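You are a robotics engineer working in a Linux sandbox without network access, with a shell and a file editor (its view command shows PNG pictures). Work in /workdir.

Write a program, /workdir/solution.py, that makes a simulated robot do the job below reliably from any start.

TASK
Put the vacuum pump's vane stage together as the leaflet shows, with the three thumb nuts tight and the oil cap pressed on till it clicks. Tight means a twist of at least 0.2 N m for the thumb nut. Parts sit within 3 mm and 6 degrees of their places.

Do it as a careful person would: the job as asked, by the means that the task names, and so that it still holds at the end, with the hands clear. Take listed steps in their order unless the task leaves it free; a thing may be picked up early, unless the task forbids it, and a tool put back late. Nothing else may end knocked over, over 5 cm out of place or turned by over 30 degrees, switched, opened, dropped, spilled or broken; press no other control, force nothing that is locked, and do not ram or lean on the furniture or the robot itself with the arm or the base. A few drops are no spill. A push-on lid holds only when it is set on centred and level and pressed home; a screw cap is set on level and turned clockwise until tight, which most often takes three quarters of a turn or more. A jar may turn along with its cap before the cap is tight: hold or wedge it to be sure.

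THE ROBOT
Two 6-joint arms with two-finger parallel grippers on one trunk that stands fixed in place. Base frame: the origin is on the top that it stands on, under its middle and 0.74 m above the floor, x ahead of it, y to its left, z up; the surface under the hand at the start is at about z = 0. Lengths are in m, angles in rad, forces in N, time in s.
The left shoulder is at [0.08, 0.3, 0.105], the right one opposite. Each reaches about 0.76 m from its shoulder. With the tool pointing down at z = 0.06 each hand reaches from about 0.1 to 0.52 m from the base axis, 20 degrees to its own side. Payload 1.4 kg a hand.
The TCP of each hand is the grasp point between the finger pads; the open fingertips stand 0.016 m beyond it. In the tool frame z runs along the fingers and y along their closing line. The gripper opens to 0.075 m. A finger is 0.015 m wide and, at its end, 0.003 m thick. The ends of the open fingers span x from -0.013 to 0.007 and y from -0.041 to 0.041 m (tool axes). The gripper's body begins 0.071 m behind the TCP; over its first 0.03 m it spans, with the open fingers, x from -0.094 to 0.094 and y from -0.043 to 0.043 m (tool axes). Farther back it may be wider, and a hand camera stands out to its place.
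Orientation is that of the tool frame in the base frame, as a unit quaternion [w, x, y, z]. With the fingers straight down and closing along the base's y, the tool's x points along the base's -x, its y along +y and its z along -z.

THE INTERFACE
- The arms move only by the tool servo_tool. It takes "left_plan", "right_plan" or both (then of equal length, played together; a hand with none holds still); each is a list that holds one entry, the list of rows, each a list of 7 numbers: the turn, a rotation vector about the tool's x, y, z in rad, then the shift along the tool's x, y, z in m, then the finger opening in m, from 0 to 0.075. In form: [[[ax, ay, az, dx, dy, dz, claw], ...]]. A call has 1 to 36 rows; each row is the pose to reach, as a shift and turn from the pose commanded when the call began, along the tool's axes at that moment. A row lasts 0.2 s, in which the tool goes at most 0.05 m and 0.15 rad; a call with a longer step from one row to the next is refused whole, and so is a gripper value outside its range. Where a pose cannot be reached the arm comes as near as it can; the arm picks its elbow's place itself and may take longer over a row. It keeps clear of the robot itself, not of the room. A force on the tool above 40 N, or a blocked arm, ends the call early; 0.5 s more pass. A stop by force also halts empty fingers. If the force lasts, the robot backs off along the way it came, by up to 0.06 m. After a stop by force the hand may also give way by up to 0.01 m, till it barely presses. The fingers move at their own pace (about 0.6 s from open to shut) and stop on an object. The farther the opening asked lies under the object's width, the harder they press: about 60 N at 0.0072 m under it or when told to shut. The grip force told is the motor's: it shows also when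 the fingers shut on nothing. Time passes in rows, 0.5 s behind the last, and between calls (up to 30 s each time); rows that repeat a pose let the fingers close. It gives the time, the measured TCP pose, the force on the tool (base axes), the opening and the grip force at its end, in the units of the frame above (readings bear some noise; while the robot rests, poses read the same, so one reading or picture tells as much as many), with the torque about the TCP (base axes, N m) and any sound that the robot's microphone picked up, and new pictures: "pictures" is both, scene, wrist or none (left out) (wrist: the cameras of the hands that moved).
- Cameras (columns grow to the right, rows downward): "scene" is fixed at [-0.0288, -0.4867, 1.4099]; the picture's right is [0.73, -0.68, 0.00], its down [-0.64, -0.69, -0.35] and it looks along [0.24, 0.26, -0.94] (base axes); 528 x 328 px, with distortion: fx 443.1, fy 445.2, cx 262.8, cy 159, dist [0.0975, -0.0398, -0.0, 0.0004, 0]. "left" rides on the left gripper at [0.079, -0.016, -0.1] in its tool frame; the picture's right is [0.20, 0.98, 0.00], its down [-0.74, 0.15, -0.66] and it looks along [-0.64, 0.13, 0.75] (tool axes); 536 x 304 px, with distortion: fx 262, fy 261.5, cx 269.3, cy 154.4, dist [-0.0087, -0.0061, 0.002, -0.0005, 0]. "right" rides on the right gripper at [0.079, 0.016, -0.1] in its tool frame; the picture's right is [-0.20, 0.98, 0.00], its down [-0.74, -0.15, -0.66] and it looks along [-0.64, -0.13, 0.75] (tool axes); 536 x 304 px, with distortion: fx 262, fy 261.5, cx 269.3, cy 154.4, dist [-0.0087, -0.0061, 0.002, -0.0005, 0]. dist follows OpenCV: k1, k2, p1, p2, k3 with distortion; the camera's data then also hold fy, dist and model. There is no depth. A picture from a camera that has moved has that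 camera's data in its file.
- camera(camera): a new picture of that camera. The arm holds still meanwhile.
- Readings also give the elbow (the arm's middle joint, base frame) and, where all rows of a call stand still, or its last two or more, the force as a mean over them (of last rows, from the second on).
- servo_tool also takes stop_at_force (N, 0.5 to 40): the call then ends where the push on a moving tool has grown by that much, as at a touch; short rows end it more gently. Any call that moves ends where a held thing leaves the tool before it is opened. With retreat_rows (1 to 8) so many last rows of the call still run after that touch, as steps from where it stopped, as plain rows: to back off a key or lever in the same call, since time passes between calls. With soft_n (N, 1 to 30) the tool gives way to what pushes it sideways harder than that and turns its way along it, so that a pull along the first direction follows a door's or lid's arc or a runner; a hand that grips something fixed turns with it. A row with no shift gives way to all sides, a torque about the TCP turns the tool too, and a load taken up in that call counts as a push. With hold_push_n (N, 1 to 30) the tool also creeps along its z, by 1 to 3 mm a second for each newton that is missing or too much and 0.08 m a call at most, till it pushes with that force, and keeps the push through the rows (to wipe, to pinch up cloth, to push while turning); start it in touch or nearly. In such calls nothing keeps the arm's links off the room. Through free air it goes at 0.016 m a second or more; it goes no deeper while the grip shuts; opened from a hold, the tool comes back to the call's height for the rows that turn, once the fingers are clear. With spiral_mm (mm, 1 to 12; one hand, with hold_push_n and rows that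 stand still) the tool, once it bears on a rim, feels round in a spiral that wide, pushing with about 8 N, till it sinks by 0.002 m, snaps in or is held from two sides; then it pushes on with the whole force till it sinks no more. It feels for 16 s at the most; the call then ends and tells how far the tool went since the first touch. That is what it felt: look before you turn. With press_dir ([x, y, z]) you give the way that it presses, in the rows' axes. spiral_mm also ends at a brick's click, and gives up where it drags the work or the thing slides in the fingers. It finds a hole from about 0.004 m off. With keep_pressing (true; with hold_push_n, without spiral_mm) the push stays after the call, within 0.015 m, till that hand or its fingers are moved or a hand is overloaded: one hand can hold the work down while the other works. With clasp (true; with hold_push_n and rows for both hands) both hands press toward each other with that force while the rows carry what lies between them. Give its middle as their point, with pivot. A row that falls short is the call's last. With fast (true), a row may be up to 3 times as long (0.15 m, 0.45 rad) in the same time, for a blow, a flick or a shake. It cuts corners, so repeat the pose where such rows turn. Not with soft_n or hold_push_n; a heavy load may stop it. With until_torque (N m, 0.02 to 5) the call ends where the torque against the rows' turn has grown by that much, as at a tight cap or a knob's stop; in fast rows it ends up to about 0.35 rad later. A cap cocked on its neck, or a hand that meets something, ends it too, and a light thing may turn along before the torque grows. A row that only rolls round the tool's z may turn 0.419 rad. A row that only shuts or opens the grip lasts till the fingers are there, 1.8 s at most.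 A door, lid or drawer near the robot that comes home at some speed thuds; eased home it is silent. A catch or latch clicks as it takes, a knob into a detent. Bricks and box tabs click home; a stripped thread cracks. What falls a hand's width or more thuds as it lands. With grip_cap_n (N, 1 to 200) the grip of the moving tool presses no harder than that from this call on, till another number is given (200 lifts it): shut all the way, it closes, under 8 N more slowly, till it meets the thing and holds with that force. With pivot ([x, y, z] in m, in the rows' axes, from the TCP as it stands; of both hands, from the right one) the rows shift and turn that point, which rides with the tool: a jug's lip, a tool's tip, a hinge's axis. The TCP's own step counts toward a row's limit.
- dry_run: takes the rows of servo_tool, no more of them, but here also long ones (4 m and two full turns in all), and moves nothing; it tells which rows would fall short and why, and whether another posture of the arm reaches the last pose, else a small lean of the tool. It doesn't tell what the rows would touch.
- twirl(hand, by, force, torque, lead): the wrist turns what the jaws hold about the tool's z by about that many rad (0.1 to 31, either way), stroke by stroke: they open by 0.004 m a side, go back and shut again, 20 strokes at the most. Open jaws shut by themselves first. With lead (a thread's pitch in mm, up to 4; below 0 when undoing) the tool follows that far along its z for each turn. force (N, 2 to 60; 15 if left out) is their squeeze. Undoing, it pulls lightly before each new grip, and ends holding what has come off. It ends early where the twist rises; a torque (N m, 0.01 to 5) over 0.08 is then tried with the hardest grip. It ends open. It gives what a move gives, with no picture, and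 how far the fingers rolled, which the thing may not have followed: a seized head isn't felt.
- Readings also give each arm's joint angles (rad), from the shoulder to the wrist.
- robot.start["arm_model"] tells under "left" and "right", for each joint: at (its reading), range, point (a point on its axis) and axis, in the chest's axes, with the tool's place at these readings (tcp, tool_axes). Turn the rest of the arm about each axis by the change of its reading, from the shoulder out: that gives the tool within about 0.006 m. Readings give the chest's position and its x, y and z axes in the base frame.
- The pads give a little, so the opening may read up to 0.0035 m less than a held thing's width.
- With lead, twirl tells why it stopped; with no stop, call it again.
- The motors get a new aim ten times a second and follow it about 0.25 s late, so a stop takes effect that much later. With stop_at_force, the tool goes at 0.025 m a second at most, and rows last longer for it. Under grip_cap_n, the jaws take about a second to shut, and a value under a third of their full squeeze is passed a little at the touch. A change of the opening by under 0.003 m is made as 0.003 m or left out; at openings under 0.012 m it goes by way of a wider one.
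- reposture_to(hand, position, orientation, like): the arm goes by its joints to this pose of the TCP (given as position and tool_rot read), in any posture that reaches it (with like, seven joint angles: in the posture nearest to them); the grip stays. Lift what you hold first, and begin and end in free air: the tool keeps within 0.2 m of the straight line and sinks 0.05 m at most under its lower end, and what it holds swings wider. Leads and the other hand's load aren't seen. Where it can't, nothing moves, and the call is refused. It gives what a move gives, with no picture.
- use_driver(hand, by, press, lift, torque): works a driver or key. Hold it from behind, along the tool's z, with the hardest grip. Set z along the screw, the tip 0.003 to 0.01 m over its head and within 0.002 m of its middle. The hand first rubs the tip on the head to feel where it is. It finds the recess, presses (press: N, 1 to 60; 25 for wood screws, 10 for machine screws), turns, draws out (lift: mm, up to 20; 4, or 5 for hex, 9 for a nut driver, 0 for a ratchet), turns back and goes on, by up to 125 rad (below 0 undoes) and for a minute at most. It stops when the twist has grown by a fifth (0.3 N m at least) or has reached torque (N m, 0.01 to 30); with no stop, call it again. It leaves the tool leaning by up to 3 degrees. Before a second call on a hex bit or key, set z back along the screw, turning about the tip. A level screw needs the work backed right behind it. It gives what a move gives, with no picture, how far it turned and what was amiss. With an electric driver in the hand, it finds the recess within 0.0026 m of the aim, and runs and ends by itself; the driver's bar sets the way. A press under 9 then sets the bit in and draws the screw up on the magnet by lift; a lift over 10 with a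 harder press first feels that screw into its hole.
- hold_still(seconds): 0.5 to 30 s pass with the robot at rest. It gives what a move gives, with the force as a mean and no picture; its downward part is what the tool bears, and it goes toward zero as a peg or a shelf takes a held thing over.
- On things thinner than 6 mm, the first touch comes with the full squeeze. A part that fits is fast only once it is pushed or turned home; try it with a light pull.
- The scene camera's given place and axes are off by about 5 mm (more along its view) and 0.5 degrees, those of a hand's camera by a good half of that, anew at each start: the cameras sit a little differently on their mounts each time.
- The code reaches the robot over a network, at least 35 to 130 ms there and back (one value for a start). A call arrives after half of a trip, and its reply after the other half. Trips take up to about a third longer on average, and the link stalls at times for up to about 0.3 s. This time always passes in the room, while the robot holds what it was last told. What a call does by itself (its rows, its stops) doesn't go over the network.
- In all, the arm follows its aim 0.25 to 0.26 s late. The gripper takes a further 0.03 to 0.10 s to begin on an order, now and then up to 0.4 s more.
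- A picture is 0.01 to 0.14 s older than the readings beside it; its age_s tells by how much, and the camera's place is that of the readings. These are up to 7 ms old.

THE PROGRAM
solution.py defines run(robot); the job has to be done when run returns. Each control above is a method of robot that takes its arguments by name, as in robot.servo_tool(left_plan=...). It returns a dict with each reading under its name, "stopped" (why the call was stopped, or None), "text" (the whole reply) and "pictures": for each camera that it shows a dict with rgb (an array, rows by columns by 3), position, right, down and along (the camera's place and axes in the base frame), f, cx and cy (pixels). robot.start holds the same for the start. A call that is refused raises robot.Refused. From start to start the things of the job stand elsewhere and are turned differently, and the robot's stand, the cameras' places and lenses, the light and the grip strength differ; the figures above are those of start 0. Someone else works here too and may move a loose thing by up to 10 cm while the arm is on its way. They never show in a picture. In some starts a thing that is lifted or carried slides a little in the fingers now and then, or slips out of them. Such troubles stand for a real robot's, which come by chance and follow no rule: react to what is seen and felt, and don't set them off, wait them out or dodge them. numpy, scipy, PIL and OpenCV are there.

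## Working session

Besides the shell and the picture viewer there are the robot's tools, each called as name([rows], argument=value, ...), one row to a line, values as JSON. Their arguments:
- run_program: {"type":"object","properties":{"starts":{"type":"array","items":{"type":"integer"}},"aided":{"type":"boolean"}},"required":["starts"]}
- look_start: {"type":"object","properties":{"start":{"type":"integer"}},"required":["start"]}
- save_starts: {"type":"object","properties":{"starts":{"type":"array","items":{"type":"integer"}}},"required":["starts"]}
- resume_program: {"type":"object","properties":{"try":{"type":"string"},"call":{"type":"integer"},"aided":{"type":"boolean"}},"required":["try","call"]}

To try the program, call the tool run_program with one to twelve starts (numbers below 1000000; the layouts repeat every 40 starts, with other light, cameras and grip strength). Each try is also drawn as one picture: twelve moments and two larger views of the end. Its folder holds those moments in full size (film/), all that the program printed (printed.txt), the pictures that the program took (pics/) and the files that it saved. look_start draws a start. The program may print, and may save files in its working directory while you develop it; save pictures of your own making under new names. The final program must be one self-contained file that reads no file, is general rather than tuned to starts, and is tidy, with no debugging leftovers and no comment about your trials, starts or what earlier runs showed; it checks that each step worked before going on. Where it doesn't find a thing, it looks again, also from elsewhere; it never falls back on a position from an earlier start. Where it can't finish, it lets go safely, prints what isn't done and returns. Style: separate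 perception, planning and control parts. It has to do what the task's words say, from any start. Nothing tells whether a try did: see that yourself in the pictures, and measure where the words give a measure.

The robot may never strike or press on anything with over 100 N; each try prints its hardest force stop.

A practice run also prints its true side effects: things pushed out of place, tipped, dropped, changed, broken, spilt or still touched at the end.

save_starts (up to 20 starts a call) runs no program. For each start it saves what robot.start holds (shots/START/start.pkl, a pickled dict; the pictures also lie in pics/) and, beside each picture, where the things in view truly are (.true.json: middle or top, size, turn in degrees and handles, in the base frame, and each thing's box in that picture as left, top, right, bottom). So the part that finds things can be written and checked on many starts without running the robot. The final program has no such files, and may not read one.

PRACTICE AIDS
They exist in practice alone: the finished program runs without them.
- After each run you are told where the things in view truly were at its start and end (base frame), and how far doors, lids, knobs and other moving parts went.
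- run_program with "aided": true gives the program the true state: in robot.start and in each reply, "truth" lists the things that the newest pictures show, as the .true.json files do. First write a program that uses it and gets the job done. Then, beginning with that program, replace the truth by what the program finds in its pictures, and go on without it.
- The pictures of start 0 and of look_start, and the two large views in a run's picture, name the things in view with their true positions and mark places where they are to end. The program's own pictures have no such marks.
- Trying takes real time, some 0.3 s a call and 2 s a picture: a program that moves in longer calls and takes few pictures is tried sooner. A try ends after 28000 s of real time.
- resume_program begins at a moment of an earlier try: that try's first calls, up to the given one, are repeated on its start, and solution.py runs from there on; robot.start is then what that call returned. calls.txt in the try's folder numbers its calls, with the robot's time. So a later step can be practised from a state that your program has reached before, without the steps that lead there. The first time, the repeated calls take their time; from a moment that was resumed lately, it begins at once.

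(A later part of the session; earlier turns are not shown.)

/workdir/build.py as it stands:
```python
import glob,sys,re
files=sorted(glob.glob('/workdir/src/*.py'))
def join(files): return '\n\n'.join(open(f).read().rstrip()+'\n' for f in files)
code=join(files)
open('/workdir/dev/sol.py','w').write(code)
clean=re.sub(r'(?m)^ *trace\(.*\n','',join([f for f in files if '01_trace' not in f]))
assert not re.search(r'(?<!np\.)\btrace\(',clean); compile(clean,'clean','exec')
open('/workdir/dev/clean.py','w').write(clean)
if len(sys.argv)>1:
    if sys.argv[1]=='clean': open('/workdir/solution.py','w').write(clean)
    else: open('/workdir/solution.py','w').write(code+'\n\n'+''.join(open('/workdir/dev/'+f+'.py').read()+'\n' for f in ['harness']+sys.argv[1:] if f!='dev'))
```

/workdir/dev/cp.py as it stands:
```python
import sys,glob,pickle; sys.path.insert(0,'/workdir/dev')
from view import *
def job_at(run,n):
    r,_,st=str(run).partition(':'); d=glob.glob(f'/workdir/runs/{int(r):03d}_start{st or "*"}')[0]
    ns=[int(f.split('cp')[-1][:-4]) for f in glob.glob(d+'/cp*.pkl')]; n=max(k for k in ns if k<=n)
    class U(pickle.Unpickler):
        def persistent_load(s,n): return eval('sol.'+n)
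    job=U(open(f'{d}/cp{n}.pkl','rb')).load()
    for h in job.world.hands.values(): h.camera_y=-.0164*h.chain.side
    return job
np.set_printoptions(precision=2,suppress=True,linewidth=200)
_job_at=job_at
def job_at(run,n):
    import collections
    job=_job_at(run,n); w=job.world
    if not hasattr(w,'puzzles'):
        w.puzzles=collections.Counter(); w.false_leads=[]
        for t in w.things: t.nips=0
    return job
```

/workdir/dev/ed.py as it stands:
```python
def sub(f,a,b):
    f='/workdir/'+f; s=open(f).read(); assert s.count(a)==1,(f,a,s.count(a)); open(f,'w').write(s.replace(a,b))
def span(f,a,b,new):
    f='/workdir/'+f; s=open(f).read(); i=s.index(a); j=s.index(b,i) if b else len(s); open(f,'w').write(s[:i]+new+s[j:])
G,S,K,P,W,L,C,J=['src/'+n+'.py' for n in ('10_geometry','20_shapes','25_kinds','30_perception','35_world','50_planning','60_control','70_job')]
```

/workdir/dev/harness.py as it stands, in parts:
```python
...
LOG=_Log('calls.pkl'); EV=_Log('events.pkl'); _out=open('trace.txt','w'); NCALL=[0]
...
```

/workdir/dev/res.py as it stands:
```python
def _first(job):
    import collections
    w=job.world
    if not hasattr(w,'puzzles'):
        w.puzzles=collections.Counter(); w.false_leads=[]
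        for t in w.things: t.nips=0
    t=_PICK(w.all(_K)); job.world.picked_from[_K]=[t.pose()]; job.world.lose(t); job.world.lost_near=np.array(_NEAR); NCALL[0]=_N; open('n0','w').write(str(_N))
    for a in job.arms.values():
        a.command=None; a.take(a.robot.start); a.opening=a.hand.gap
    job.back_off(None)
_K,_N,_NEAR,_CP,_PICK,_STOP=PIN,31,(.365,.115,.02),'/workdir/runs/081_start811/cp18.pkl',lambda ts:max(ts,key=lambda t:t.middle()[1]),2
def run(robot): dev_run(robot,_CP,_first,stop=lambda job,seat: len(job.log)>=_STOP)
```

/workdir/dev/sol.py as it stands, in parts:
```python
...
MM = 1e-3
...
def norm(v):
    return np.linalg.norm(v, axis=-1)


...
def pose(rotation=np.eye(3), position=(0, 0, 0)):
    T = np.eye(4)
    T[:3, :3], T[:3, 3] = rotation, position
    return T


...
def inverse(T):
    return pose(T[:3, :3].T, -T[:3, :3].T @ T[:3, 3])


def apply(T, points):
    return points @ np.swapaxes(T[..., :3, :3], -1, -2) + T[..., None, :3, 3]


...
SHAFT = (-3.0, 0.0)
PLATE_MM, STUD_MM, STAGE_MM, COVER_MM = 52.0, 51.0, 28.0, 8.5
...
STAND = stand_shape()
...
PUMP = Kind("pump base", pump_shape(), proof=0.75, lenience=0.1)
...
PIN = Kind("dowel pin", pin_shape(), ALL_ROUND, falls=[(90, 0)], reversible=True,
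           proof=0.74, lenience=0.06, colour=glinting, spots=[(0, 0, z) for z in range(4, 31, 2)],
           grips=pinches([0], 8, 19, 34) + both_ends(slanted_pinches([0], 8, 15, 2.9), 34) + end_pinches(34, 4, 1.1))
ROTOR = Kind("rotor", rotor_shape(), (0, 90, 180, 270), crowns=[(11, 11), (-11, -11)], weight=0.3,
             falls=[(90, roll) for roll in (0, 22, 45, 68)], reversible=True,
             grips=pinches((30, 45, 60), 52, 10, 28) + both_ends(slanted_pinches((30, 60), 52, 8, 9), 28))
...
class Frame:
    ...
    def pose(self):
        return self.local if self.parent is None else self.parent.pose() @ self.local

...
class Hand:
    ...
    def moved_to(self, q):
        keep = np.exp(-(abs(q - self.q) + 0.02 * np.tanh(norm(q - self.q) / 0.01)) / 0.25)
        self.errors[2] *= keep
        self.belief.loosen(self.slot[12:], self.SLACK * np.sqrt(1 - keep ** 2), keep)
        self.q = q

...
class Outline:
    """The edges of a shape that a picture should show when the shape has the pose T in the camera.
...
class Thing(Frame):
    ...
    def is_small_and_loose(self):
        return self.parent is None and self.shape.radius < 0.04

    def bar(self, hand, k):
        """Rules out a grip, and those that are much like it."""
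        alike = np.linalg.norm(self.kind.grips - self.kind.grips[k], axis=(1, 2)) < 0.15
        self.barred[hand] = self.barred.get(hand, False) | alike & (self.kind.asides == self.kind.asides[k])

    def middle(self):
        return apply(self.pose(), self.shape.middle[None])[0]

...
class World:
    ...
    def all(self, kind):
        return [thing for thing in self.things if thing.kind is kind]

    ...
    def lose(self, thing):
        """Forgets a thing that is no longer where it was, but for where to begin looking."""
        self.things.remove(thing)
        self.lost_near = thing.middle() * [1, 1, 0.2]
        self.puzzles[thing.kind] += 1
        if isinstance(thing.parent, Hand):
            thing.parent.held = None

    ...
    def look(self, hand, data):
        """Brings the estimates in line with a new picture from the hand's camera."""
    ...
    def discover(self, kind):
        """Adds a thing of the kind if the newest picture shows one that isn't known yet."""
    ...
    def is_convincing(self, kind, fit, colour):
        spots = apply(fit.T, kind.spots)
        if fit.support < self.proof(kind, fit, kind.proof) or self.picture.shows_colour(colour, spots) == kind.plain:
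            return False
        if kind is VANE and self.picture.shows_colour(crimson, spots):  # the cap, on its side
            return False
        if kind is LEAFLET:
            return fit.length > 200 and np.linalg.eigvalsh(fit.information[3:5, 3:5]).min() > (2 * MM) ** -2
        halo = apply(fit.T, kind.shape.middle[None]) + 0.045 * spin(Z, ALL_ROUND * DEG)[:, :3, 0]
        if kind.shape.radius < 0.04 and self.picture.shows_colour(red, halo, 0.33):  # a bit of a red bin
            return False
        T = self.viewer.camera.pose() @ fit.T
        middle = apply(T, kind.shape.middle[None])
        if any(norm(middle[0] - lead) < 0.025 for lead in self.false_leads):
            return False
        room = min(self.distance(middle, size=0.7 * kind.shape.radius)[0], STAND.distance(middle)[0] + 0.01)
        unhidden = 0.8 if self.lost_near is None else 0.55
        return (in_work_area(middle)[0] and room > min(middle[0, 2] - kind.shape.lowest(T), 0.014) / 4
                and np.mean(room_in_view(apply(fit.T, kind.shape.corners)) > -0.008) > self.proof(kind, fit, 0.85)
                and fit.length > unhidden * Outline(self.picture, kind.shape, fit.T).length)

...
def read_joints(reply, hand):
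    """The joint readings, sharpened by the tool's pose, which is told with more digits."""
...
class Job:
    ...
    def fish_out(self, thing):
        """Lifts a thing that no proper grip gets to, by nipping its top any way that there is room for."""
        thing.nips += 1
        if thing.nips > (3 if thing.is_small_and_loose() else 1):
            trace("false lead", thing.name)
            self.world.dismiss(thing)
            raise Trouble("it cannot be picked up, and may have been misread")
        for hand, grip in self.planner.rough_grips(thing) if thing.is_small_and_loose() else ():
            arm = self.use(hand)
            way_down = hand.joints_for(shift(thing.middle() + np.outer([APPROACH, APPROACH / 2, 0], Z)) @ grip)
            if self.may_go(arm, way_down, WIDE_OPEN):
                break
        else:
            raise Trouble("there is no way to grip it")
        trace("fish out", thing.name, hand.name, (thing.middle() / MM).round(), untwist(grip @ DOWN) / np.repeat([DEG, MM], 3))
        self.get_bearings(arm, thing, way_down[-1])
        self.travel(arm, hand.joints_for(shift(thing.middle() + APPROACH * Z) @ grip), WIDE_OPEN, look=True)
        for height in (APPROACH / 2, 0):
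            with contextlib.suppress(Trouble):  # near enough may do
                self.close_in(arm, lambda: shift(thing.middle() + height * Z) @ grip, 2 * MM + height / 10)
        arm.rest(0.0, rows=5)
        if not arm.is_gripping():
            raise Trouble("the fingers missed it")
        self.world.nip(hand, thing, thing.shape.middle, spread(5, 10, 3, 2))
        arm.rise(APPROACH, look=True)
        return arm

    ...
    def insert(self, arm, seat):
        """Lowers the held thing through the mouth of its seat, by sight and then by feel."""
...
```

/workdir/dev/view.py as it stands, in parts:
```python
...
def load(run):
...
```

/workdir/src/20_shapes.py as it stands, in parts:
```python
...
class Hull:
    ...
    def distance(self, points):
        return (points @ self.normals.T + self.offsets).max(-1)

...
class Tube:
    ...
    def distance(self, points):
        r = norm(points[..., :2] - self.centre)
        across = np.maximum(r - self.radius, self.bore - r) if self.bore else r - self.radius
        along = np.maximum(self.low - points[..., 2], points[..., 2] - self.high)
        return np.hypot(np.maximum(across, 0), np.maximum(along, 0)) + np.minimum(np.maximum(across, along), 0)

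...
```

```bash
cd /workdir && dev/tr 84:921 | grep -E "found|TROUBLE|fish|MOVED|DONE|phantom|false|TRUTH|FORCED" | cut -c1-130 | tail -n +10 | head -30; echo; dev/tr 84:937 | grep -E "found|TROUBLE|fish|MOVED|DONE|phantom|false|TRUTH|FORCED" | cut -c1-130 | tail -n 36; ls runs/084_start921/*.pkl runs/084_start937/*.pkl | xargs -n1 basename | tr '\n' ' '
```

```text
[20] found vane rack 0.91 302 [ 211.9 -441.4    6.2] [-0.  0.  1.] 180
[23] found thumb nut 0.93 122 [  73.  -458.8   11. ] [ 0. -0.  1.] 0
[45] DONE dowel pin
[65] DONE dowel pin
[77] FORCED DROP rotor 11 [ 296.01 -210.11  121.68]
[80] TRUTH [([0.297, -0.2, 0.066], 0, -177.0)]
[80] TROUBLE it slipped out of the fingers
[87] found rotor 0.72 302 [ 216.1 -363.5   23.9] [-1.    0.02 -0.  ] -29
[89] phantom
[111] found rotor 0.72 188 [367.2  85.3  25.1] [-1.   -0.01  0.01] -58
[123] found rotor 0.84 314 [ 218.3 -402.5   26.1] [-1. -0. -0.] -85
[137] found rotor 0.77 358 [ 206.4 -489.1   24.2] [-1.    0.01  0.  ] -25
[143] found rotor 0.65 372 [ 212.7 -469.8   25.9] [-1.    0.02  0.  ] -51
[145] phantom
[149] found rotor 0.73 254 [369.5 118.7  26. ] [-1.    0.02 -0.  ] -44
[157] found rotor 0.74 160 [368.2 140.7  24.1] [-0.99  0.13 -0.  ] -73
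[166] found rotor 0.65 306 [339.5 518.   26.1] [ 0.03  1.   -0.01] -171
[180] found rotor 0.77 292 [ 203.4 -426.7   24.2] [-1.   -0.01  0.  ] -24
[182] found rotor 0.68 356 [ 215.8 -483.5   24. ] [-1.    0.01 -0.  ] -27
[184] phantom
[187] found rotor 0.7 312 [ 206.4 -423.3   24.1] [-1.    0.02  0.  ] -63
[189] phantom
[191] found rotor 0.74 266 [ 218.6 -493.    26.1] [-1.    0.05 -0.  ] -101
[193] found rotor 0.7 312 [ 206.6 -416.1   25.8] [-1.    0.03 -0.  ] -40
[195] phantom
[197] found rotor 0.61 548 [ 223.9 -482.    26.3] [-1.    0.06  0.01] -100
[198] phantom
[200] found rotor 0.62 290 [ 445.9 -465.2   23.5] [-0.21 -0.98  0.02] -10
[202] phantom
[204] found rotor 0.62 282 [ 255.3 -124.6   39.1] [-0.02 -0.98  0.18] 41

[165] found vane 0.94 134 [ 460.1 -130.7    2.8] [-0.02  1.    0.  ] -179
[169] TROUBLE there is no way to grip it
[172] TROUBLE there is no way to grip it
[175] TROUBLE there is no way to grip it
[178] false lead vane
[178] TROUBLE it cannot be picked up, and may have been misread
[221] found vane 0.62 60 [405.   13.9  34.9] [-0.05 -0.02  1.  ] 35
[224] found vane 0.65 92 [333.8 -77.3  95.4] [0.23 0.42 0.88] -70
[226] phantom
[249] found vane 0.88 82 [ 458.  -129.9    2.8] [-0.02  1.   -0.  ] -179
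[251] found vane 0.94 140 [ 459.2 -128.8    2.8] [ 0.02 -1.   -0.  ] 1
[256] fish out vane right [ 459. -129.    3.] [ -6.52 -15.02  11.33  -6.43 -18.06  18.62]
[260] TROUBLE the fingers missed it
[263] MOVED vane
[263] TROUBLE it is not where it seemed to be
[266] found vane 0.91 148 [ 468.1 -152.4    3.3] [-0.32  0.95 -0.04] 9
[270] TROUBLE there is no way to grip it
[273] TROUBLE there is no way to grip it
[276] TROUBLE there is no way to grip it
[279] false lead vane
[279] TROUBLE it cannot be picked up, and may have been misread
[282] found vane 0.62 122 [ 341.8 -101.4   94. ] [ 0.15 -0.35  0.93] 179
[284] phantom
[297] found vane 0.84 86 [ 305.2 -103.5   98.2] [0.16 0.33 0.93] -89
[306] TROUBLE the fingers missed it
[311] MOVED vane
[311] TROUBLE it is not where it seemed to be
[326] found vane 0.6 110 [428.1 -32.2  13.5] [0. 0. 1.] 65
[329] phantom
[333] found vane 0.7 56 [ 345.  -507.1   33.1] [-0.15  0.79  0.59] -168
[335] phantom
[369] found vane 0.67 64 [404.4  14.7  34.8] [-0.02 -0.04  1.  ] 32
[374] found vane 0.66 92 [321.1 -83.1  87.8] [-0.96 -0.28  0.07] 15
[385] TROUBLE the fingers missed it
[396] TROUBLE no grip on it is left to try
    job.complete(seat); job.log.append(seat); say('DONE',seat.kind.name);  checkpoint(job)
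calls.pkl cp23.pkl cp45.pkl cp65.pkl events.pkl calls.pkl cp124.pkl cp138.pkl cp152.pkl cp26.pkl cp47.pkl cp65.pkl cp80.pkl cp97.pkl events.pkl 
```

```bash
cd /workdir && python dev/view.py 84:921 83 85 91 93 -s 1.0 -c 2 && cp tmp/a.png tmp/b.png; cat > tmp/t6.py <<'E'
import sys; sys.path.insert(0,'/workdir/dev')
from cp import *
run='84:921'; LOG,EV=load(run); job=job_at(run,65); w=job.world; sol.trace=lambda *a:None
r,=w.all(ROTOR); w.lose(r); w.lost_near=np.array([.296,-.21,.02]); N=[0]
orig=w.is_convincing
def conv(kind,fit,colour):
    res=orig(kind,fit,colour); T=w.viewer.camera.pose()@fit.T; m=apply(T,kind.shape.middle[None]); P=w.all(PUMP)[0].pose()
    rel=apply(inverse(P),m)[0]
    if norm(rel[:2])<.03: print('   ',N[0],res,round(fit.support,2),round(fit.length),round(Outline(w.picture,kind.shape,fit.T).length),(rel*1e3).round(),T[:3,2].round(2),'room',round(w.distance(m,size=.7*kind.shape.radius)[0]*1e3,1))
    return res
w.is_convincing=conv
for n in range(66,101):
    r=LOG[n][2]; N[0]=n
    if LOG[n][0] in('camera','dry_run') or isinstance(r,str): continue
    for h in w.hands.values(): h.moved_to(read_joints(r,h)); h.gap=r[h.name+'_finger_gap']
    P=[k for k in r.get('pictures') or {} if k!='scene']
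    if P and n>=81:
        w.look(w.hands[P[0]],r['pictures'][P[0]]); print(n); t=w.discover(ROTOR)
        if t: w.things.remove(t)
E
timeout 300 python tmp/t6.py; sed -n '/^def pump_shape/,/^$/p;/^def rotor_shape/,/^$/p' src/20_shapes.py
```

```text
85
    85 False 0.84 464 538 [-3.  1. 13.] [ 0.02 -0.03  1.  ] room -4.1
87
89
91
93
    93 False 0.43 220 526 [-10.   6.  21.] [-0.93 -0.28  0.22] room 2.4
95
    95 False 0.89 588 698 [-3. -0. 14.] [-0.    0.01  1.  ] room -4.5
97
    97 False 0.79 648 756 [-4. -0. 13.] [0.   0.01 1.  ] room -4.1
98
99
def pump_shape():
    """The origin is the middle of the bolt circle, on top of the plate."""
    s = Shape()
    s.block(-61, 61, -62, 62, -15.3, 0, foot=True)
    s.block(-59.5, 59.5, -60.7, 60.7, -44.3, -15.3, top=False)
    s.block(-65, 65, -88, 88, -PLATE_MM, -44.3, uprights=False)
    s.block(SHAFT[0] - 4.6, SHAFT[0] + 4.6, -4.6, 4.6, 0, 24.5)
    for x, y in itertools.product((-55, 55), (-76, 76)):
        s.cylinder(x, y, 6.5, -44.3, -39, top=False, sides=False)
    for x, y in STUDS:
        s.cylinder(x, y, 3.9, 0, STUD_MM)
    for x, y in DOWELS:
        s.circle(x, y, 0, 4.77)
    return s.finish()

def rotor_shape():
    s = Shape()
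    s.cylinder(0, 0, 26, 0, STAGE_MM, foot=True)
    for z, other in ((0, STAGE_MM), (STAGE_MM, 0)):
        s.rectangle(-5.23, 5.23, -5.23, 5.23, z)
        y = 3.29 * np.sign(z - other)
        for quarter in spin(Z, np.arange(4) * np.pi / 2):
            s.line(*apply(quarter, np.array([[25.8, -y, z], [9.7, -y, z], [9.7, y, z],
                                             [25.8, y, z], [25.8, y, other]])))
    return s.finish()
```

View /workdir/tmp/b.png

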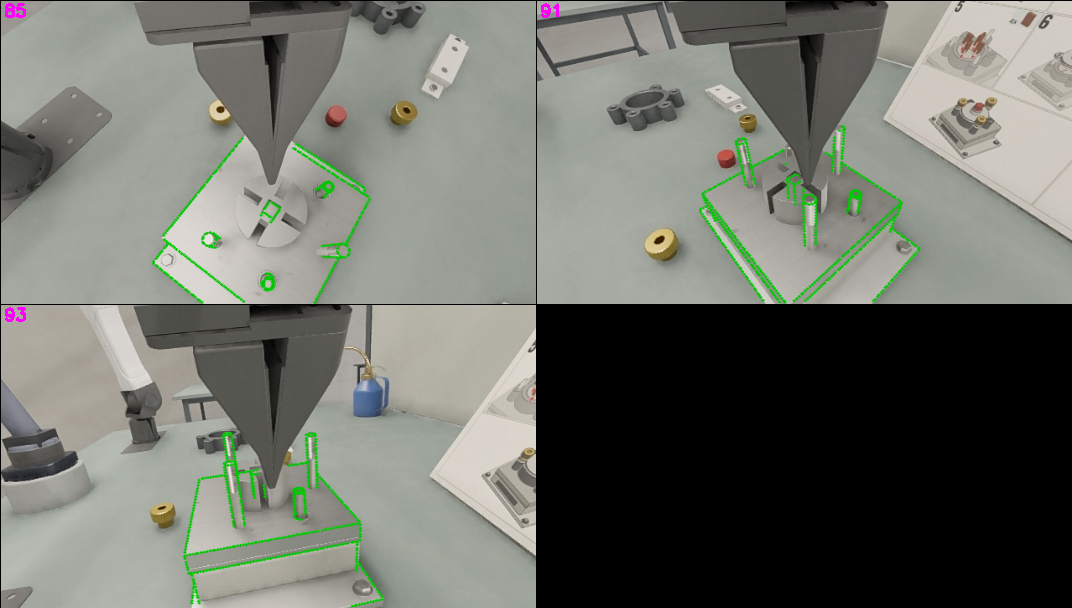

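```bash
cd /workdir && cat > tmp/e5.py <<'E'
import sys; sys.path.insert(0,'/workdir/dev')
from ed import *
sub(W,'''        room = min(self.distance(middle, size=0.7 * kind.shape.radius)[0], STAND.distance(middle)[0] + 0.01)
''','''        room = min(self.distance(middle, size=0.7 * kind.shape.radius)[0], STAND.distance(middle)[0] + 0.01)
        for pump in self.all(PUMP) if kind is ROTOR else ():  # it may have fallen onto its shaft
            room += 0.01 * (norm(apply(inverse(pump.pose()), middle)[0] - np.r_[SHAFT, STAGE_MM / 2] * MM) < 0.005)
''')
sub(W,'''    def bar(self, hand, k):''','''    def is_suspect(self):
        """Whether it has defied the fingers for so long that it may have been misread."""
        if self.is_small_and_loose():
            return self.nips > 3 and (self.kind is PIN or self.support < 0.75)
        return self.nips > 1

    def bar(self, hand, k):''')
sub(J,'''        if thing.nips > (3 if thing.is_small_and_loose() else 1):
''','''        if thing.is_suspect():
''')
E
python tmp/e5.py && python build.py >/dev/null && timeout 300 python tmp/t6.py | grep -v '^[0-9]*$'; sed -i "s|^_K,_N,_NEAR.*|_K,_N,_NEAR,_CP,_PICK,_STOP=ROTOR,81,(.296,-.21,.02),'/workdir/runs/084_start921/cp65.pkl',lambda ts:ts[0],5|" dev/res.py && python build.py full res; sed -n 78,83p runs/084_start921/calls.txt
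```

```text
    85 True 0.84 464 538 [-3.  1. 13.] [ 0.02 -0.03  1.  ] room -4.1
    95 True 0.88 584 700 [-3. -0. 14.] [-0.    0.01  1.  ] room -4.5
    97 True 0.79 646 758 [-3. -0. 13.] [0. 0. 1.] room -4.1
78 218.2 s reposture_to
79 223.2 s servo_tool
80 223.3 s camera
81 225.3 s servo_tool
82 227.2 s servo_tool
83 233.2 s servo_tool
```

resume_program(try="084_start921", call=81, aided=true)

```text
start 921: the program ran to its end; ended at 362 s after 56 calls; force stops 0; side effects: none; picture: runs/085_start921/film.png
truly, at the start (base frame, m): dowel pin middle [0.38, 0.132, 0.021], turned -90.0 degrees; slotted rotor middle [0.568, -0.001, 0.014], turned -143.0 degrees; stator ring middle [0.266, 0.148, 0.014], turned -156.0 degrees; vane middle [0.23, -0.383, 0.018], turned 0.0 degrees; vane middle [0.23, -0.421, 0.018], turned 0.0 degrees; vane middle [0.23, -0.459, 0.018], turned 0.0 degrees; vane middle [0.23, -0.497, 0.018], turned 0.0 degrees; end cover middle [0.342, -0.426, 0.016], turned 174.0 degrees; thumb nut middle [0.092, -0.459, 0.011], turned 121.0 degrees; thumb nut middle [0.192, -0.133, 0.011], turned -104.0 degrees; thumb nut middle [0.36, -0.008, 0.011], turned 19.0 degrees; oil cap middle [0.297, -0.055, 0.008], turned 24.0 degrees; oil can middle [0.66, 0.3, 0.093], turned -75.0 degrees
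truly, at the end (base frame, m): dowel pin middle [0.323, -0.241, 0.057], turned -91.0 degrees; slotted rotor middle [0.297, -0.2, 0.066], turned -180.0 degrees; stator ring middle [0.309, -0.2, 0.066], turned -90.0 degrees; vane middle [0.23, -0.383, 0.018], turned 0.0 degrees; vane middle [0.23, -0.421, 0.018], turned 0.0 degrees; end cover middle [0.342, -0.426, 0.016], turned 174.0 degrees; thumb nut middle [0.192, -0.133, 0.011], turned -104.0 degrees; thumb nut middle [0.36, -0.008, 0.011], turned 19.0 degrees; oil cap middle [0.297, -0.055, 0.008], turned 24.0 degrees; leaflet middle [0.58, -0.357, 0.133], turned -101.0 degrees
Not done: 3 x vane, 1 x end cover, 3 x thumb nut, 1 x oil cap.
```

```bash
cd /workdir && cp -r src src_bak21 && python build.py clean && awk 'length>120' solution.py | wc -l && grep -n -i -E "trace|pickle|truth|open\(|imwrite|np\.save" solution.py | head; wc -l solution.py; python -m pyflakes solution.py 2>&1 | head; cp solution.py tmp/solution_086.py; diff tmp/solution_083.py solution.py | head -150
```

```text
0
806:        return np.sqrt(np.trace(J @ self.belief.cov @ J.T))
811:        return np.trace(J @ self.belief.cov @ J.T) * np.repeat([1.0, 0.5], 3)
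1238:        doubt = np.sqrt(np.trace(cov[3:, 3:]))
1587:    def may_open(self, hand, opening):
2240:        if opening is not None and not self.planner.may_open(arm.hand, opening):
2611 solution.py
python3.13: No module named pyflakes
1082a1083,1085
> SINKING = 0.013  # how far a thing may seem to be sunk into the table
> 
> 
1104a1108,1113
>     def is_suspect(self):
>         """Whether it has defied the fingers for so long that it may have been misread."""
>         if self.is_small_and_loose():
>             return self.nips > 3 and (self.kind is PIN or self.support < 0.75)
>         return self.nips > 1
> 
1179,1182c1188,1195
<         """Forgets a find that may have been something else, and passes over its place for a while."""
<         self.things.remove(thing)
<         self.false_leads.append(thing.middle())
<         self.puzzles[thing.kind] += 1
---
>         """Forgets a find that may be wrong. A big thing is sought afresh where it is. A small one may have been
>         something else, and its place is passed over for a while."""
>         if thing.is_small_and_loose():
>             self.things.remove(thing)
>             self.false_leads.append(thing.middle())
>             self.puzzles[thing.kind] += 1
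>         else:
>             self.lose(thing)
1263c1276,1277
<         return thing.seen and (thing.kind is PIN or thing.support > 0.57 - self.lenience.get(thing.kind, 0.0))
---
>         return (thing.seen and thing.shape.lowest(thing.pose()) > -SINKING
>                 and (thing.kind is PIN or thing.support > 0.57 - self.lenience.get(thing.kind, 0.0)))
1337c1351
<                 fit.support += credit - 0.05 * (self.may_be_propped(kind) and not kind.is_at_rest(T))
---
>                 fit.support += credit - self.oddity(kind, T, camera @ fit.T)
1346a1361,1367
>     def oddity(self, kind, rough, fitted):
>         """What counts against a pose of a lost thing: that it would have to lean, or that it sinks into the table,
>         as the cover does if it is taken for upside down."""
>         leans = self.may_be_propped(kind) and not kind.is_at_rest(rough)
>         sinks = 0.0 if self.lost_near is None else max(-kind.shape.lowest(fitted) - SINKING, 0.0)
>         return 0.05 * leans + 20 * sinks
> 
1407a1429,1430
>         for pump in self.all(PUMP) if kind is ROTOR else ():  # it may have fallen onto its shaft
>             room += 0.01 * (norm(apply(inverse(pump.pose()), middle)[0] - np.r_[SHAFT, STAGE_MM / 2] * MM) < 0.005)
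2406c2429
<         if thing.nips > 3 and thing.is_small_and_loose():
---
>         if thing.is_suspect():
2408c2431
<             raise Trouble("what was taken for it cannot be picked up")
---
>             raise Trouble("it cannot be picked up, and may have been misread")
```

run_program(starts=[940,943,946,949,952,955,958,961,964,967,970,977])

```text
start 940: the program ran to its end; ended at 1400 s after 569 calls; force stops 0; side effects: none; picture: runs/086_start940/film.png
truly, at the start (base frame, m): dowel pin middle [0.38, 0.432, 0.021], turned -90.0 degrees; dowel pin middle [0.38, 0.388, 0.021], turned -90.0 degrees; slotted rotor middle [0.412, 0.516, 0.014], turned -1.0 degrees; stator ring middle [0.149, 0.072, 0.014], turned 169.0 degrees; vane middle [0.23, -0.083, 0.018], turned 0.0 degrees; vane middle [0.23, -0.121, 0.018], turned 0.0 degrees; vane middle [0.23, -0.159, 0.018], turned 0.0 degrees; vane middle [0.23, -0.197, 0.018], turned 0.0 degrees; end cover middle [0.342, -0.16, 0.016], turned -4.0 degrees; thumb nut middle [0.141, -0.177, 0.011], turned -18.0 degrees; thumb nut middle [0.194, -0.019, 0.011], turned -92.0 degrees; thumb nut middle [0.324, -0.035, 0.011], turned 150.0 degrees; oil cap middle [0.308, 0.489, 0.008], turned 104.0 degrees; leaflet middle [0.585, -0.164, 0.133], turned -82.0 degrees; parts bin middle [0.62, -0.48, 0.063], turned -92.0 degrees; oil can middle [0.66, 0.6, 0.093], turned -75.0 degrees
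truly, at the end (base frame, m): dowel pin middle [0.323, 0.141, 0.057], turned 29.0 degrees; stator ring middle [0.309, 0.1, 0.066], turned -90.0 degrees; end cover middle [0.295, 0.109, 0.096], turned 30.0 degrees; thumb nut middle [0.277, 0.059, 0.099], turned 98.0 degrees; thumb nut middle [0.347, 0.1, 0.099], turned 178.0 degrees; thumb nut middle [0.277, 0.141, 0.099], turned 121.0 degrees; oil cap middle [0.3, 0.1, 0.11], turned -2.0 degrees
The vane stage is together, the nuts are tight and the cap is on.

start 943: the program ran to its end; ended at 1776 s after 834 calls; force stops 0; side effects: none; picture: runs/086_start943/film.png
truly, at the start (base frame, m): dowel pin middle [0.38, 0.182, 0.021], turned -90.0 degrees; slotted rotor middle [0.224, 0.177, 0.014], turned -79.0 degrees; stator ring middle [0.403, 0.024, 0.014], turned -9.0 degrees; vane middle [0.23, -0.333, 0.018], turned 0.0 degrees; vane middle [0.23, -0.371, 0.018], turned 0.0 degrees; vane middle [0.23, -0.409, 0.018], turned 0.0 degrees; vane middle [0.23, -0.447, 0.018], turned 0.0 degrees; end cover middle [0.406, -0.317, 0.016], turned -75.0 degrees; thumb nut middle [0.14, -0.149, 0.011], turned 159.0 degrees; thumb nut middle [0.131, -0.331, 0.011], turned 91.0 degrees; thumb nut middle [0.378, -0.146, 0.011], turned 47.0 degrees; oil cap middle [0.186, -0.01, 0.008], turned -86.0 degrees; oil can middle [0.66, 0.35, 0.093], turned -75.0 degrees; leaflet middle [0.605, -0.326, 0.133], turned -95.0 degrees
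truly, at the end (base frame, m): dowel pin middle [0.323, -0.109, 0.057], turned -3.0 degrees; slotted rotor middle [0.297, -0.15, 0.066], turned 90.0 degrees; stator ring middle [0.309, -0.15, 0.066], turned -90.0 degrees; vane middle [0.297, -0.131, 0.066], turned -90.0 degrees; vane middle [0.315, -0.15, 0.066], turned 2.0 degrees; vane middle [0.297, -0.169, 0.066], turned 90.0 degrees; vane middle [0.279, -0.15, 0.066], turned 2.0 degrees; end cover middle [0.31, -0.149, 0.095], turned -90.0 degrees; thumb nut middle [0.347, -0.15, 0.099], turned 123.0 degrees; thumb nut middle [0.277, -0.191, 0.099], turned -12.0 degrees; thumb nut middle [0.277, -0.109, 0.099], turned 55.0 degrees; oil cap middle [0.3, -0.149, 0.11], turned -146.0 degrees; leaflet middle [0.605, -0.326, 0.133], turned -95.0 degrees
stator ring: it is not where it seemed to be
thumb nut: the fingers do not get to it
thumb nut: the fingers do not get to it
thumb nut: the fingers do not get to it
thumb nut: the fingers do not get to it
thumb nut: no grip on it is left to try
The vane stage is together, the nuts are tight and the cap is on.

start 946: the program ran to its end; ended at 2059 s after 924 calls; force stops 2, the hardest at 51 N; side effects: none; picture: runs/086_start946/film.png
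truly, at the start (base frame, m): dowel pin middle [0.38, 0.332, 0.021], turned -90.0 degrees; dowel pin middle [0.38, 0.288, 0.021], turned -90.0 degrees; slotted rotor middle [0.555, 0.199, 0.014], turned 107.0 degrees; stator ring middle [0.261, 0.197, 0.014], turned -37.0 degrees; vane middle [0.23, -0.183, 0.018], turned 0.0 degrees; vane middle [0.23, -0.221, 0.018], turned 0.0 degrees; vane middle [0.23, -0.259, 0.018], turned 0.0 degrees; vane middle [0.23, -0.297, 0.018], turned 0.0 degrees; end cover middle [0.342, -0.334, 0.016], turned -76.0 degrees; thumb nut middle [0.442, 0.062, 0.011], turned -1.0 degrees; thumb nut middle [0.082, -0.085, 0.011], turned 64.0 degrees; thumb nut middle [0.363, -0.178, 0.011], turned -37.0 degrees; oil cap middle [0.369, 0.181, 0.008], turned -103.0 degrees; leaflet middle [0.56, -0.227, 0.133], turned -92.0 degrees; oil can middle [0.66, 0.5, 0.093], turned -75.0 degrees; parts bin middle [0.62, -0.58, 0.063], turned -92.0 degrees
truly, at the end (base frame, m): stator ring middle [0.309, 0.0, 0.066], turned -90.0 degrees; end cover middle [0.31, 0.001, 0.095], turned -90.0 degrees; thumb nut middle [0.277, 0.041, 0.099], turned 63.0 degrees; thumb nut middle [0.277, -0.041, 0.099], turned -111.0 degrees; thumb nut middle [0.347, 0.0, 0.099], turned -69.0 degrees; oil cap middle [0.3, 0.001, 0.11], turned -122.0 degrees; leaflet middle [0.56, -0.227, 0.133], turned -92.0 degrees
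thumb nut: it slipped out of the fingers
thumb nut: it slipped out of the fingers
thumb nut: the fingers missed it
thumb nut: it slipped out of the fingers
thumb nut: the fingers missed it
thumb nut: the arm cannot reach that pose
thumb nut: it slipped out of the fingers
thumb nut: it slipped out of the fingers
The vane stage is together, the nuts are tight and the cap is on.

start 949: the program ran to its end; ended at 1476 s after 599 calls; force stops 0; side effects: none; picture: runs/086_start949/film.png
truly, at the start (base frame, m): dowel pin middle [0.38, 0.432, 0.021], turned -90.0 degrees; dowel pin middle [0.38, 0.388, 0.021], turned -90.0 degrees; slotted rotor middle [0.249, 0.576, 0.014], turned 177.0 degrees; stator ring middle [0.133, 0.446, 0.014], turned -175.0 degrees; end cover middle [0.327, -0.25, 0.016], turned -127.0 degrees; thumb nut middle [0.147, 0.053, 0.011], turned -98.0 degrees; thumb nut middle [0.169, -0.014, 0.011], turned 135.0 degrees; thumb nut middle [0.298, -0.06, 0.011], turned -33.0 degrees; oil cap middle [0.458, 0.12, 0.008], turned -20.0 degrees; leaflet middle [0.567, -0.159, 0.133], turned -87.0 degrees; parts bin middle [0.62, -0.48, 0.063], turned -92.0 degrees; oil can middle [0.66, 0.6, 0.093], turned -75.0 degrees
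truly, at the end (base frame, m): stator ring middle [0.309, 0.1, 0.066], turned -90.0 degrees; end cover middle [0.296, 0.092, 0.095], turned 150.0 degrees; thumb nut middle [0.347, 0.1, 0.099], turned -155.0 degrees; thumb nut middle [0.277, 0.141, 0.099], turned -148.0 degrees; thumb nut middle [0.277, 0.059, 0.099], turned -24.0 degrees; oil cap middle [0.3, 0.1, 0.11], turned 122.0 degrees
oil cap: it has not clicked
The vane stage is together, the nuts are tight and the cap is on.

start 952: the program ran to its end; ended at 1329 s after 519 calls; force stops 0; side effects: none; picture: runs/086_start952/film.png
truly, at the start (base frame, m): dowel pin middle [0.38, 0.232, 0.021], turned -90.0 degrees; dowel pin middle [0.38, 0.188, 0.021], turned -90.0 degrees; slotted rotor middle [0.3, 0.203, 0.014], turned 166.0 degrees; stator ring middle [0.495, 0.107, 0.014], turned -59.0 degrees; vane middle [0.23, -0.397, 0.018], turned 0.0 degrees; end cover middle [0.226, -0.529, 0.016], turned -106.0 degrees; thumb nut middle [0.209, 0.066, 0.011], turned -38.0 degrees; thumb nut middle [0.469, -0.076, 0.011], turned -147.0 degrees; thumb nut middle [0.308, -0.412, 0.011], turned 45.0 degrees; oil cap middle [0.064, 0.093, 0.008], turned 178.0 degrees; leaflet middle [0.537, -0.348, 0.133], turned -99.0 degrees; oil can middle [0.66, 0.4, 0.093], turned -75.0 degrees
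truly, at the end (base frame, m): slotted rotor middle [0.297, -0.1, 0.066], turned 180.0 degrees; stator ring middle [0.309, -0.1, 0.066], turned -90.0 degrees; vane middle [0.297, -0.122, 0.066], turned 90.0 degrees; vane middle [0.315, -0.1, 0.066], turned 0.0 degrees; vane middle [0.278, -0.1, 0.066], turned 0.0 degrees; vane middle [0.297, -0.082, 0.066], turned 89.0 degrees; end cover middle [0.295, -0.091, 0.096], turned 30.0 degrees; thumb nut middle [0.347, -0.1, 0.099], turned 174.0 degrees; thumb nut middle [0.277, -0.141, 0.099], turned -119.0 degrees; thumb nut middle [0.277, -0.059, 0.099], turned 46.0 degrees; oil cap middle [0.3, -0.099, 0.11], turned 101.0 degrees; leaflet middle [0.537, -0.348, 0.133], turned -99.0 degrees
The vane stage is together, the nuts are tight and the cap is on.

start 955: the program ran to its end; ended at 1513 s after 640 calls; force stops 0; side effects: none; picture: runs/086_start955/film.png
truly, at the start (base frame, m): dowel pin middle [0.38, 0.332, 0.021], turned -90.0 degrees; dowel pin middle [0.38, 0.288, 0.021], turned -90.0 degrees; slotted rotor middle [0.544, 0.236, 0.014], turned -137.0 degrees; stator ring middle [0.297, 0.193, 0.014], turned -118.0 degrees; vane middle [0.23, -0.183, 0.018], turned 0.0 degrees; vane middle [0.23, -0.221, 0.018], turned 0.0 degrees; vane middle [0.23, -0.259, 0.018], turned 0.0 degrees; vane middle [0.23, -0.297, 0.018], turned 0.0 degrees; end cover middle [0.374, -0.196, 0.016], turned 175.0 degrees; thumb nut middle [0.42, -0.347, 0.011], turned -107.0 degrees; thumb nut middle [0.176, -0.015, 0.011], turned -143.0 degrees; thumb nut middle [0.313, -0.34, 0.011], turned -82.0 degrees; oil cap middle [0.108, 0.161, 0.008], turned 164.0 degrees; leaflet middle [0.579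, -0.196, 0.133], turned -85.0 degrees; oil can middle [0.66, 0.5, 0.093], turned -75.0 degrees; parts bin middle [0.62, -0.58, 0.063], turned -92.0 degrees
truly, at the end (base frame, m): slotted rotor middle [0.297, 0.0, 0.066], turned -177.0 degrees; stator ring middle [0.309, 0.0, 0.066], turned -90.0 degrees; end cover middle [0.295, -0.008, 0.095], turned 150.0 degrees; thumb nut middle [0.277, -0.041, 0.099], turned -164.0 degrees; thumb nut middle [0.277, 0.041, 0.099], turned 26.0 degrees; oil cap middle [0.3, 0.001, 0.11], turned 37.0 degrees
oil cap: it has not clicked
The vane stage is together, the nuts are tight and the cap is on.

start 958: the program ran to its end; ended at 1436 s after 562 calls; force stops 0; side effects: none; picture: runs/086_start958/film.png
truly, at the start (base frame, m): dowel pin middle [0.38, 0.232, 0.021], turned -90.0 degrees; dowel pin middle [0.38, 0.188, 0.021], turned -90.0 degrees; slotted rotor middle [0.155, 0.148, 0.014], turned -131.0 degrees; stator ring middle [0.421, 0.051, 0.014], turned 0.0 degrees; vane middle [0.23, -0.283, 0.018], turned 0.0 degrees; vane middle [0.23, -0.321, 0.018], turned 0.0 degrees; vane middle [0.23, -0.359, 0.018], turned 0.0 degrees; vane middle [0.23, -0.397, 0.018], turned 0.0 degrees; end cover middle [0.368, -0.35, 0.016], turned -84.0 degrees; thumb nut middle [0.351, -0.238, 0.011], turned -43.0 degrees; thumb nut middle [0.444, -0.183, 0.011], turned 130.0 degrees; thumb nut middle [0.411, -0.126, 0.011], turned -135.0 degrees; oil cap middle [0.174, 0.076, 0.008], turned -86.0 degrees; leaflet middle [0.601, -0.323, 0.133], turned -91.0 degrees; oil can middle [0.66, 0.4, 0.093], turned -75.0 degrees
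truly, at the end (base frame, m): stator ring middle [0.309, -0.099, 0.066], turned -90.0 degrees; end cover middle [0.31, -0.1, 0.095], turned -90.0 degrees; thumb nut middle [0.347, -0.1, 0.099], turned -146.0 degrees; thumb nut middle [0.277, -0.141, 0.099], turned 17.0 degrees; thumb nut middle [0.277, -0.059, 0.099], turned 124.0 degrees; oil cap middle [0.3, -0.1, 0.11], turned -54.0 degrees; leaflet middle [0.601, -0.323, 0.133], turned -91.0 degrees
rotor: it is not where it seemed to be
The vane stage is together, the nuts are tight and the cap is on.

start 961: the program ran to its end; ended at 1461 s after 582 calls; force stops 0; side effects: none; picture: runs/086_start961/film.png
truly, at the start (base frame, m): dowel pin middle [0.38, 0.132, 0.021], turned -90.0 degrees; slotted rotor middle [0.568, -0.001, 0.014], turned -143.0 degrees; stator ring middle [0.266, 0.148, 0.014], turned -156.0 degrees; vane middle [0.23, -0.383, 0.018], turned 0.0 degrees; vane middle [0.23, -0.421, 0.018], turned 0.0 degrees; vane middle [0.23, -0.459, 0.018], turned 0.0 degrees; vane middle [0.23, -0.497, 0.018], turned 0.0 degrees; end cover middle [0.342, -0.426, 0.016], turned 174.0 degrees; thumb nut middle [0.092, -0.459, 0.011], turned 121.0 degrees; thumb nut middle [0.192, -0.133, 0.011], turned -104.0 degrees; thumb nut middle [0.36, -0.008, 0.011], turned 19.0 degrees; oil cap middle [0.297, -0.055, 0.008], turned 24.0 degrees; oil can middle [0.66, 0.3, 0.093], turned -75.0 degrees
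truly, at the end (base frame, m): dowel pin middle [0.324, -0.241, 0.057], turned -61.0 degrees; dowel pin middle [0.324, -0.159, 0.057], turned 121.0 degrees; slotted rotor middle [0.297, -0.2, 0.066], turned 179.0 degrees; stator ring middle [0.309, -0.2, 0.066], turned -90.0 degrees; vane middle [0.297, -0.22, 0.066], turned 90.0 degrees; vane middle [0.279, -0.2, 0.066], turned -2.0 degrees; vane middle [0.314, -0.2, 0.066], turned -1.0 degrees; vane middle [0.297, -0.181, 0.066], turned 89.0 degrees; end cover middle [0.31, -0.199, 0.095], turned -90.0 degrees; thumb nut middle [0.277, -0.241, 0.099], turned 144.0 degrees; thumb nut middle [0.277, -0.159, 0.099], turned 101.0 degrees; thumb nut middle [0.347, -0.2, 0.099], turned 165.0 degrees; oil cap middle [0.3, -0.199, 0.11], turned -64.0 degrees; leaflet middle [0.58, -0.357, 0.133], turned -101.0 degrees
The vane stage is together, the nuts are tight and the cap is on.

start 964: the program ran to its end; ended at 1426 s after 587 calls; force stops 0; side effects: none; picture: runs/086_start964/film.png
truly, at the start (base frame, m): slotted rotor middle [0.276, 0.612, 0.014], turned -15.0 degrees; stator ring middle [0.103, 0.479, 0.014], turned 43.0 degrees; end cover middle [0.369, -0.067, 0.016], turned 143.0 degrees; thumb nut middle [0.315, 0.458, 0.011], turned -125.0 degrees; thumb nut middle [0.354, 0.037, 0.011], turned 70.0 degrees; thumb nut middle [0.22, -0.077, 0.011], turned 10.0 degrees; oil cap middle [0.441, 0.332, 0.008], turned -73.0 degrees; parts bin middle [0.62, -0.28, 0.063], turned -92.0 degrees; leaflet middle [0.612, 0.07, 0.133], turned -96.0 degrees
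truly, at the end (base frame, m): dowel pin middle [0.323, 0.341, 0.057], turned 167.0 degrees; stator ring middle [0.309, 0.3, 0.066], turned -90.0 degrees; end cover middle [0.296, 0.292, 0.095], turned 150.0 degrees; thumb nut middle [0.277, 0.341, 0.099], turned -168.0 degrees; thumb nut middle [0.277, 0.259, 0.099], turned 130.0 degrees; thumb nut middle [0.347, 0.3, 0.099], turned 35.0 degrees; oil cap middle [0.3, 0.3, 0.11], turned 162.0 degrees
The vane stage is together, the nuts are tight and the cap is on.

start 967: the program ran to its end; ended at 1388 s after 551 calls; force stops 0; side effects: none; picture: runs/086_start967/film.png
truly, at the start (base frame, m): dowel pin middle [0.38, 0.182, 0.021], turned -90.0 degrees; dowel pin middle [0.38, 0.138, 0.021], turned -90.0 degrees; slotted rotor middle [0.189, 0.078, 0.014], turned -80.0 degrees; stator ring middle [0.598, -0.001, 0.014], turned 173.0 degrees; end cover middle [0.345, -0.562, 0.016], turned 143.0 degrees; thumb nut middle [0.179, -0.254, 0.011], turned -148.0 degrees; thumb nut middle [0.407, 0.001, 0.011], turned -141.0 degrees; oil cap middle [0.273, 0.016, 0.008], turned -86.0 degrees; leaflet middle [0.639, -0.397, 0.133], turned -96.0 degrees; oil can middle [0.66, 0.35, 0.093], turned -75.0 degrees
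truly, at the end (base frame, m): dowel pin middle [0.324, -0.109, 0.057], turned 165.0 degrees; slotted rotor middle [0.297, -0.15, 0.066], turned 2.0 degrees; stator ring middle [0.309, -0.15, 0.066], turned -90.0 degrees; end cover middle [0.295, -0.158, 0.096], turned 150.0 degrees; thumb nut middle [0.347, -0.15, 0.099], turned 179.0 degrees; thumb nut middle [0.277, -0.191, 0.099], turned 17.0 degrees; thumb nut middle [0.277, -0.109, 0.099], turned 145.0 degrees; oil cap middle [0.3, -0.149, 0.11], turned -115.0 degrees; leaflet middle [0.639, -0.397, 0.133], turned -96.0 degrees
rotor: it is not where it seemed to be
The vane stage is together, the nuts are tight and the cap is on.

start 970: the program ran to its end; ended at 1561 s after 756 calls; force stops 0; side effects: none; picture: runs/086_start970/film.png
truly, at the start (base frame, m): dowel pin middle [0.38, 0.332, 0.021], turned -90.0 degrees; dowel pin middle [0.38, 0.288, 0.021], turned -90.0 degrees; slotted rotor middle [0.166, 0.364, 0.014], turned -35.0 degrees; stator ring middle [0.132, -0.109, 0.014], turned -56.0 degrees; vane middle [0.23, -0.183, 0.018], turned 0.0 degrees; end cover middle [0.357, -0.324, 0.016], turned 172.0 degrees; thumb nut middle [0.446, 0.012, 0.011], turned 88.0 degrees; thumb nut middle [0.176, 0.039, 0.011], turned -175.0 degrees; thumb nut middle [0.441, -0.066, 0.011], turned -95.0 degrees; oil cap middle [0.372, 0.178, 0.008], turned 14.0 degrees; leaflet middle [0.615, -0.166, 0.133], turned -95.0 degrees; oil can middle [0.66, 0.5, 0.093], turned -75.0 degrees; parts bin middle [0.62, -0.58, 0.063], turned -92.0 degrees
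truly, at the end (base frame, m): dowel pin middle [0.323, 0.041, 0.057], turned -31.0 degrees; stator ring middle [0.309, 0.0, 0.066], turned -90.0 degrees; end cover middle [0.295, -0.008, 0.096], turned 150.0 degrees; thumb nut middle [0.277, -0.041, 0.099], turned 13.0 degrees; thumb nut middle [0.347, 0.0, 0.099], turned 42.0 degrees; thumb nut middle [0.277, 0.041, 0.099], turned -172.0 degrees; oil cap middle [0.3, 0.001, 0.11], turned -62.0 degrees
The vane stage is together, the nuts are tight and the cap is on.

start 977: the program ran to its end; ended at 1375 s after 569 calls; force stops 0; side effects: none; picture: runs/086_start977/film.png
truly, at the start (base frame, m): dowel pin middle [0.38, 0.232, 0.021], turned -90.0 degrees; dowel pin middle [0.38, 0.188, 0.021], turned -90.0 degrees; slotted rotor middle [0.291, 0.284, 0.014], turned 27.0 degrees; stator ring middle [0.252, 0.097, 0.014], turned -86.0 degrees; vane middle [0.23, -0.283, 0.018], turned 0.0 degrees; vane middle [0.23, -0.321, 0.018], turned 0.0 degrees; vane middle [0.23, -0.359, 0.018], turned 0.0 degrees; vane middle [0.23, -0.397, 0.018], turned 0.0 degrees; end cover middle [0.338, -0.535, 0.016], turned 130.0 degrees; thumb nut middle [0.41, 0.003, 0.011], turned -79.0 degrees; thumb nut middle [0.415, -0.114, 0.011], turned -138.0 degrees; thumb nut middle [0.425, -0.046, 0.011], turned 113.0 degrees; oil cap middle [0.13, -0.087, 0.008], turned 132.0 degrees; leaflet middle [0.571, -0.259, 0.133], turned -91.0 degrees; oil can middle [0.66, 0.4, 0.093], turned -75.0 degrees
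truly, at the end (base frame, m): dowel pin middle [0.323, -0.059, 0.057], turned -47.0 degrees; dowel pin middle [0.323, -0.141, 0.057], turned -17.0 degrees; slotted rotor middle [0.297, -0.1, 0.066], turned -90.0 degrees; stator ring middle [0.309, -0.1, 0.066], turned -90.0 degrees; vane middle [0.279, -0.1, 0.066], turned 180.0 degrees; vane middle [0.297, -0.079, 0.066], turned 90.0 degrees; vane middle [0.316, -0.1, 0.066], turned -1.0 degrees; vane middle [0.297, -0.119, 0.066], turned 90.0 degrees; end cover middle [0.31, -0.099, 0.095], turned -90.0 degrees; thumb nut middle [0.347, -0.1, 0.099], turned 162.0 degrees; thumb nut middle [0.277, -0.141, 0.099], turned 97.0 degrees; thumb nut middle [0.277, -0.059, 0.099], turned 24.0 degrees; oil cap middle [0.3, -0.099, 0.11], turned 179.0 degrees; leaflet middle [0.571, -0.259, 0.133], turned -91.0 degrees
The vane stage is together, the nuts are tight and the cap is on.
```

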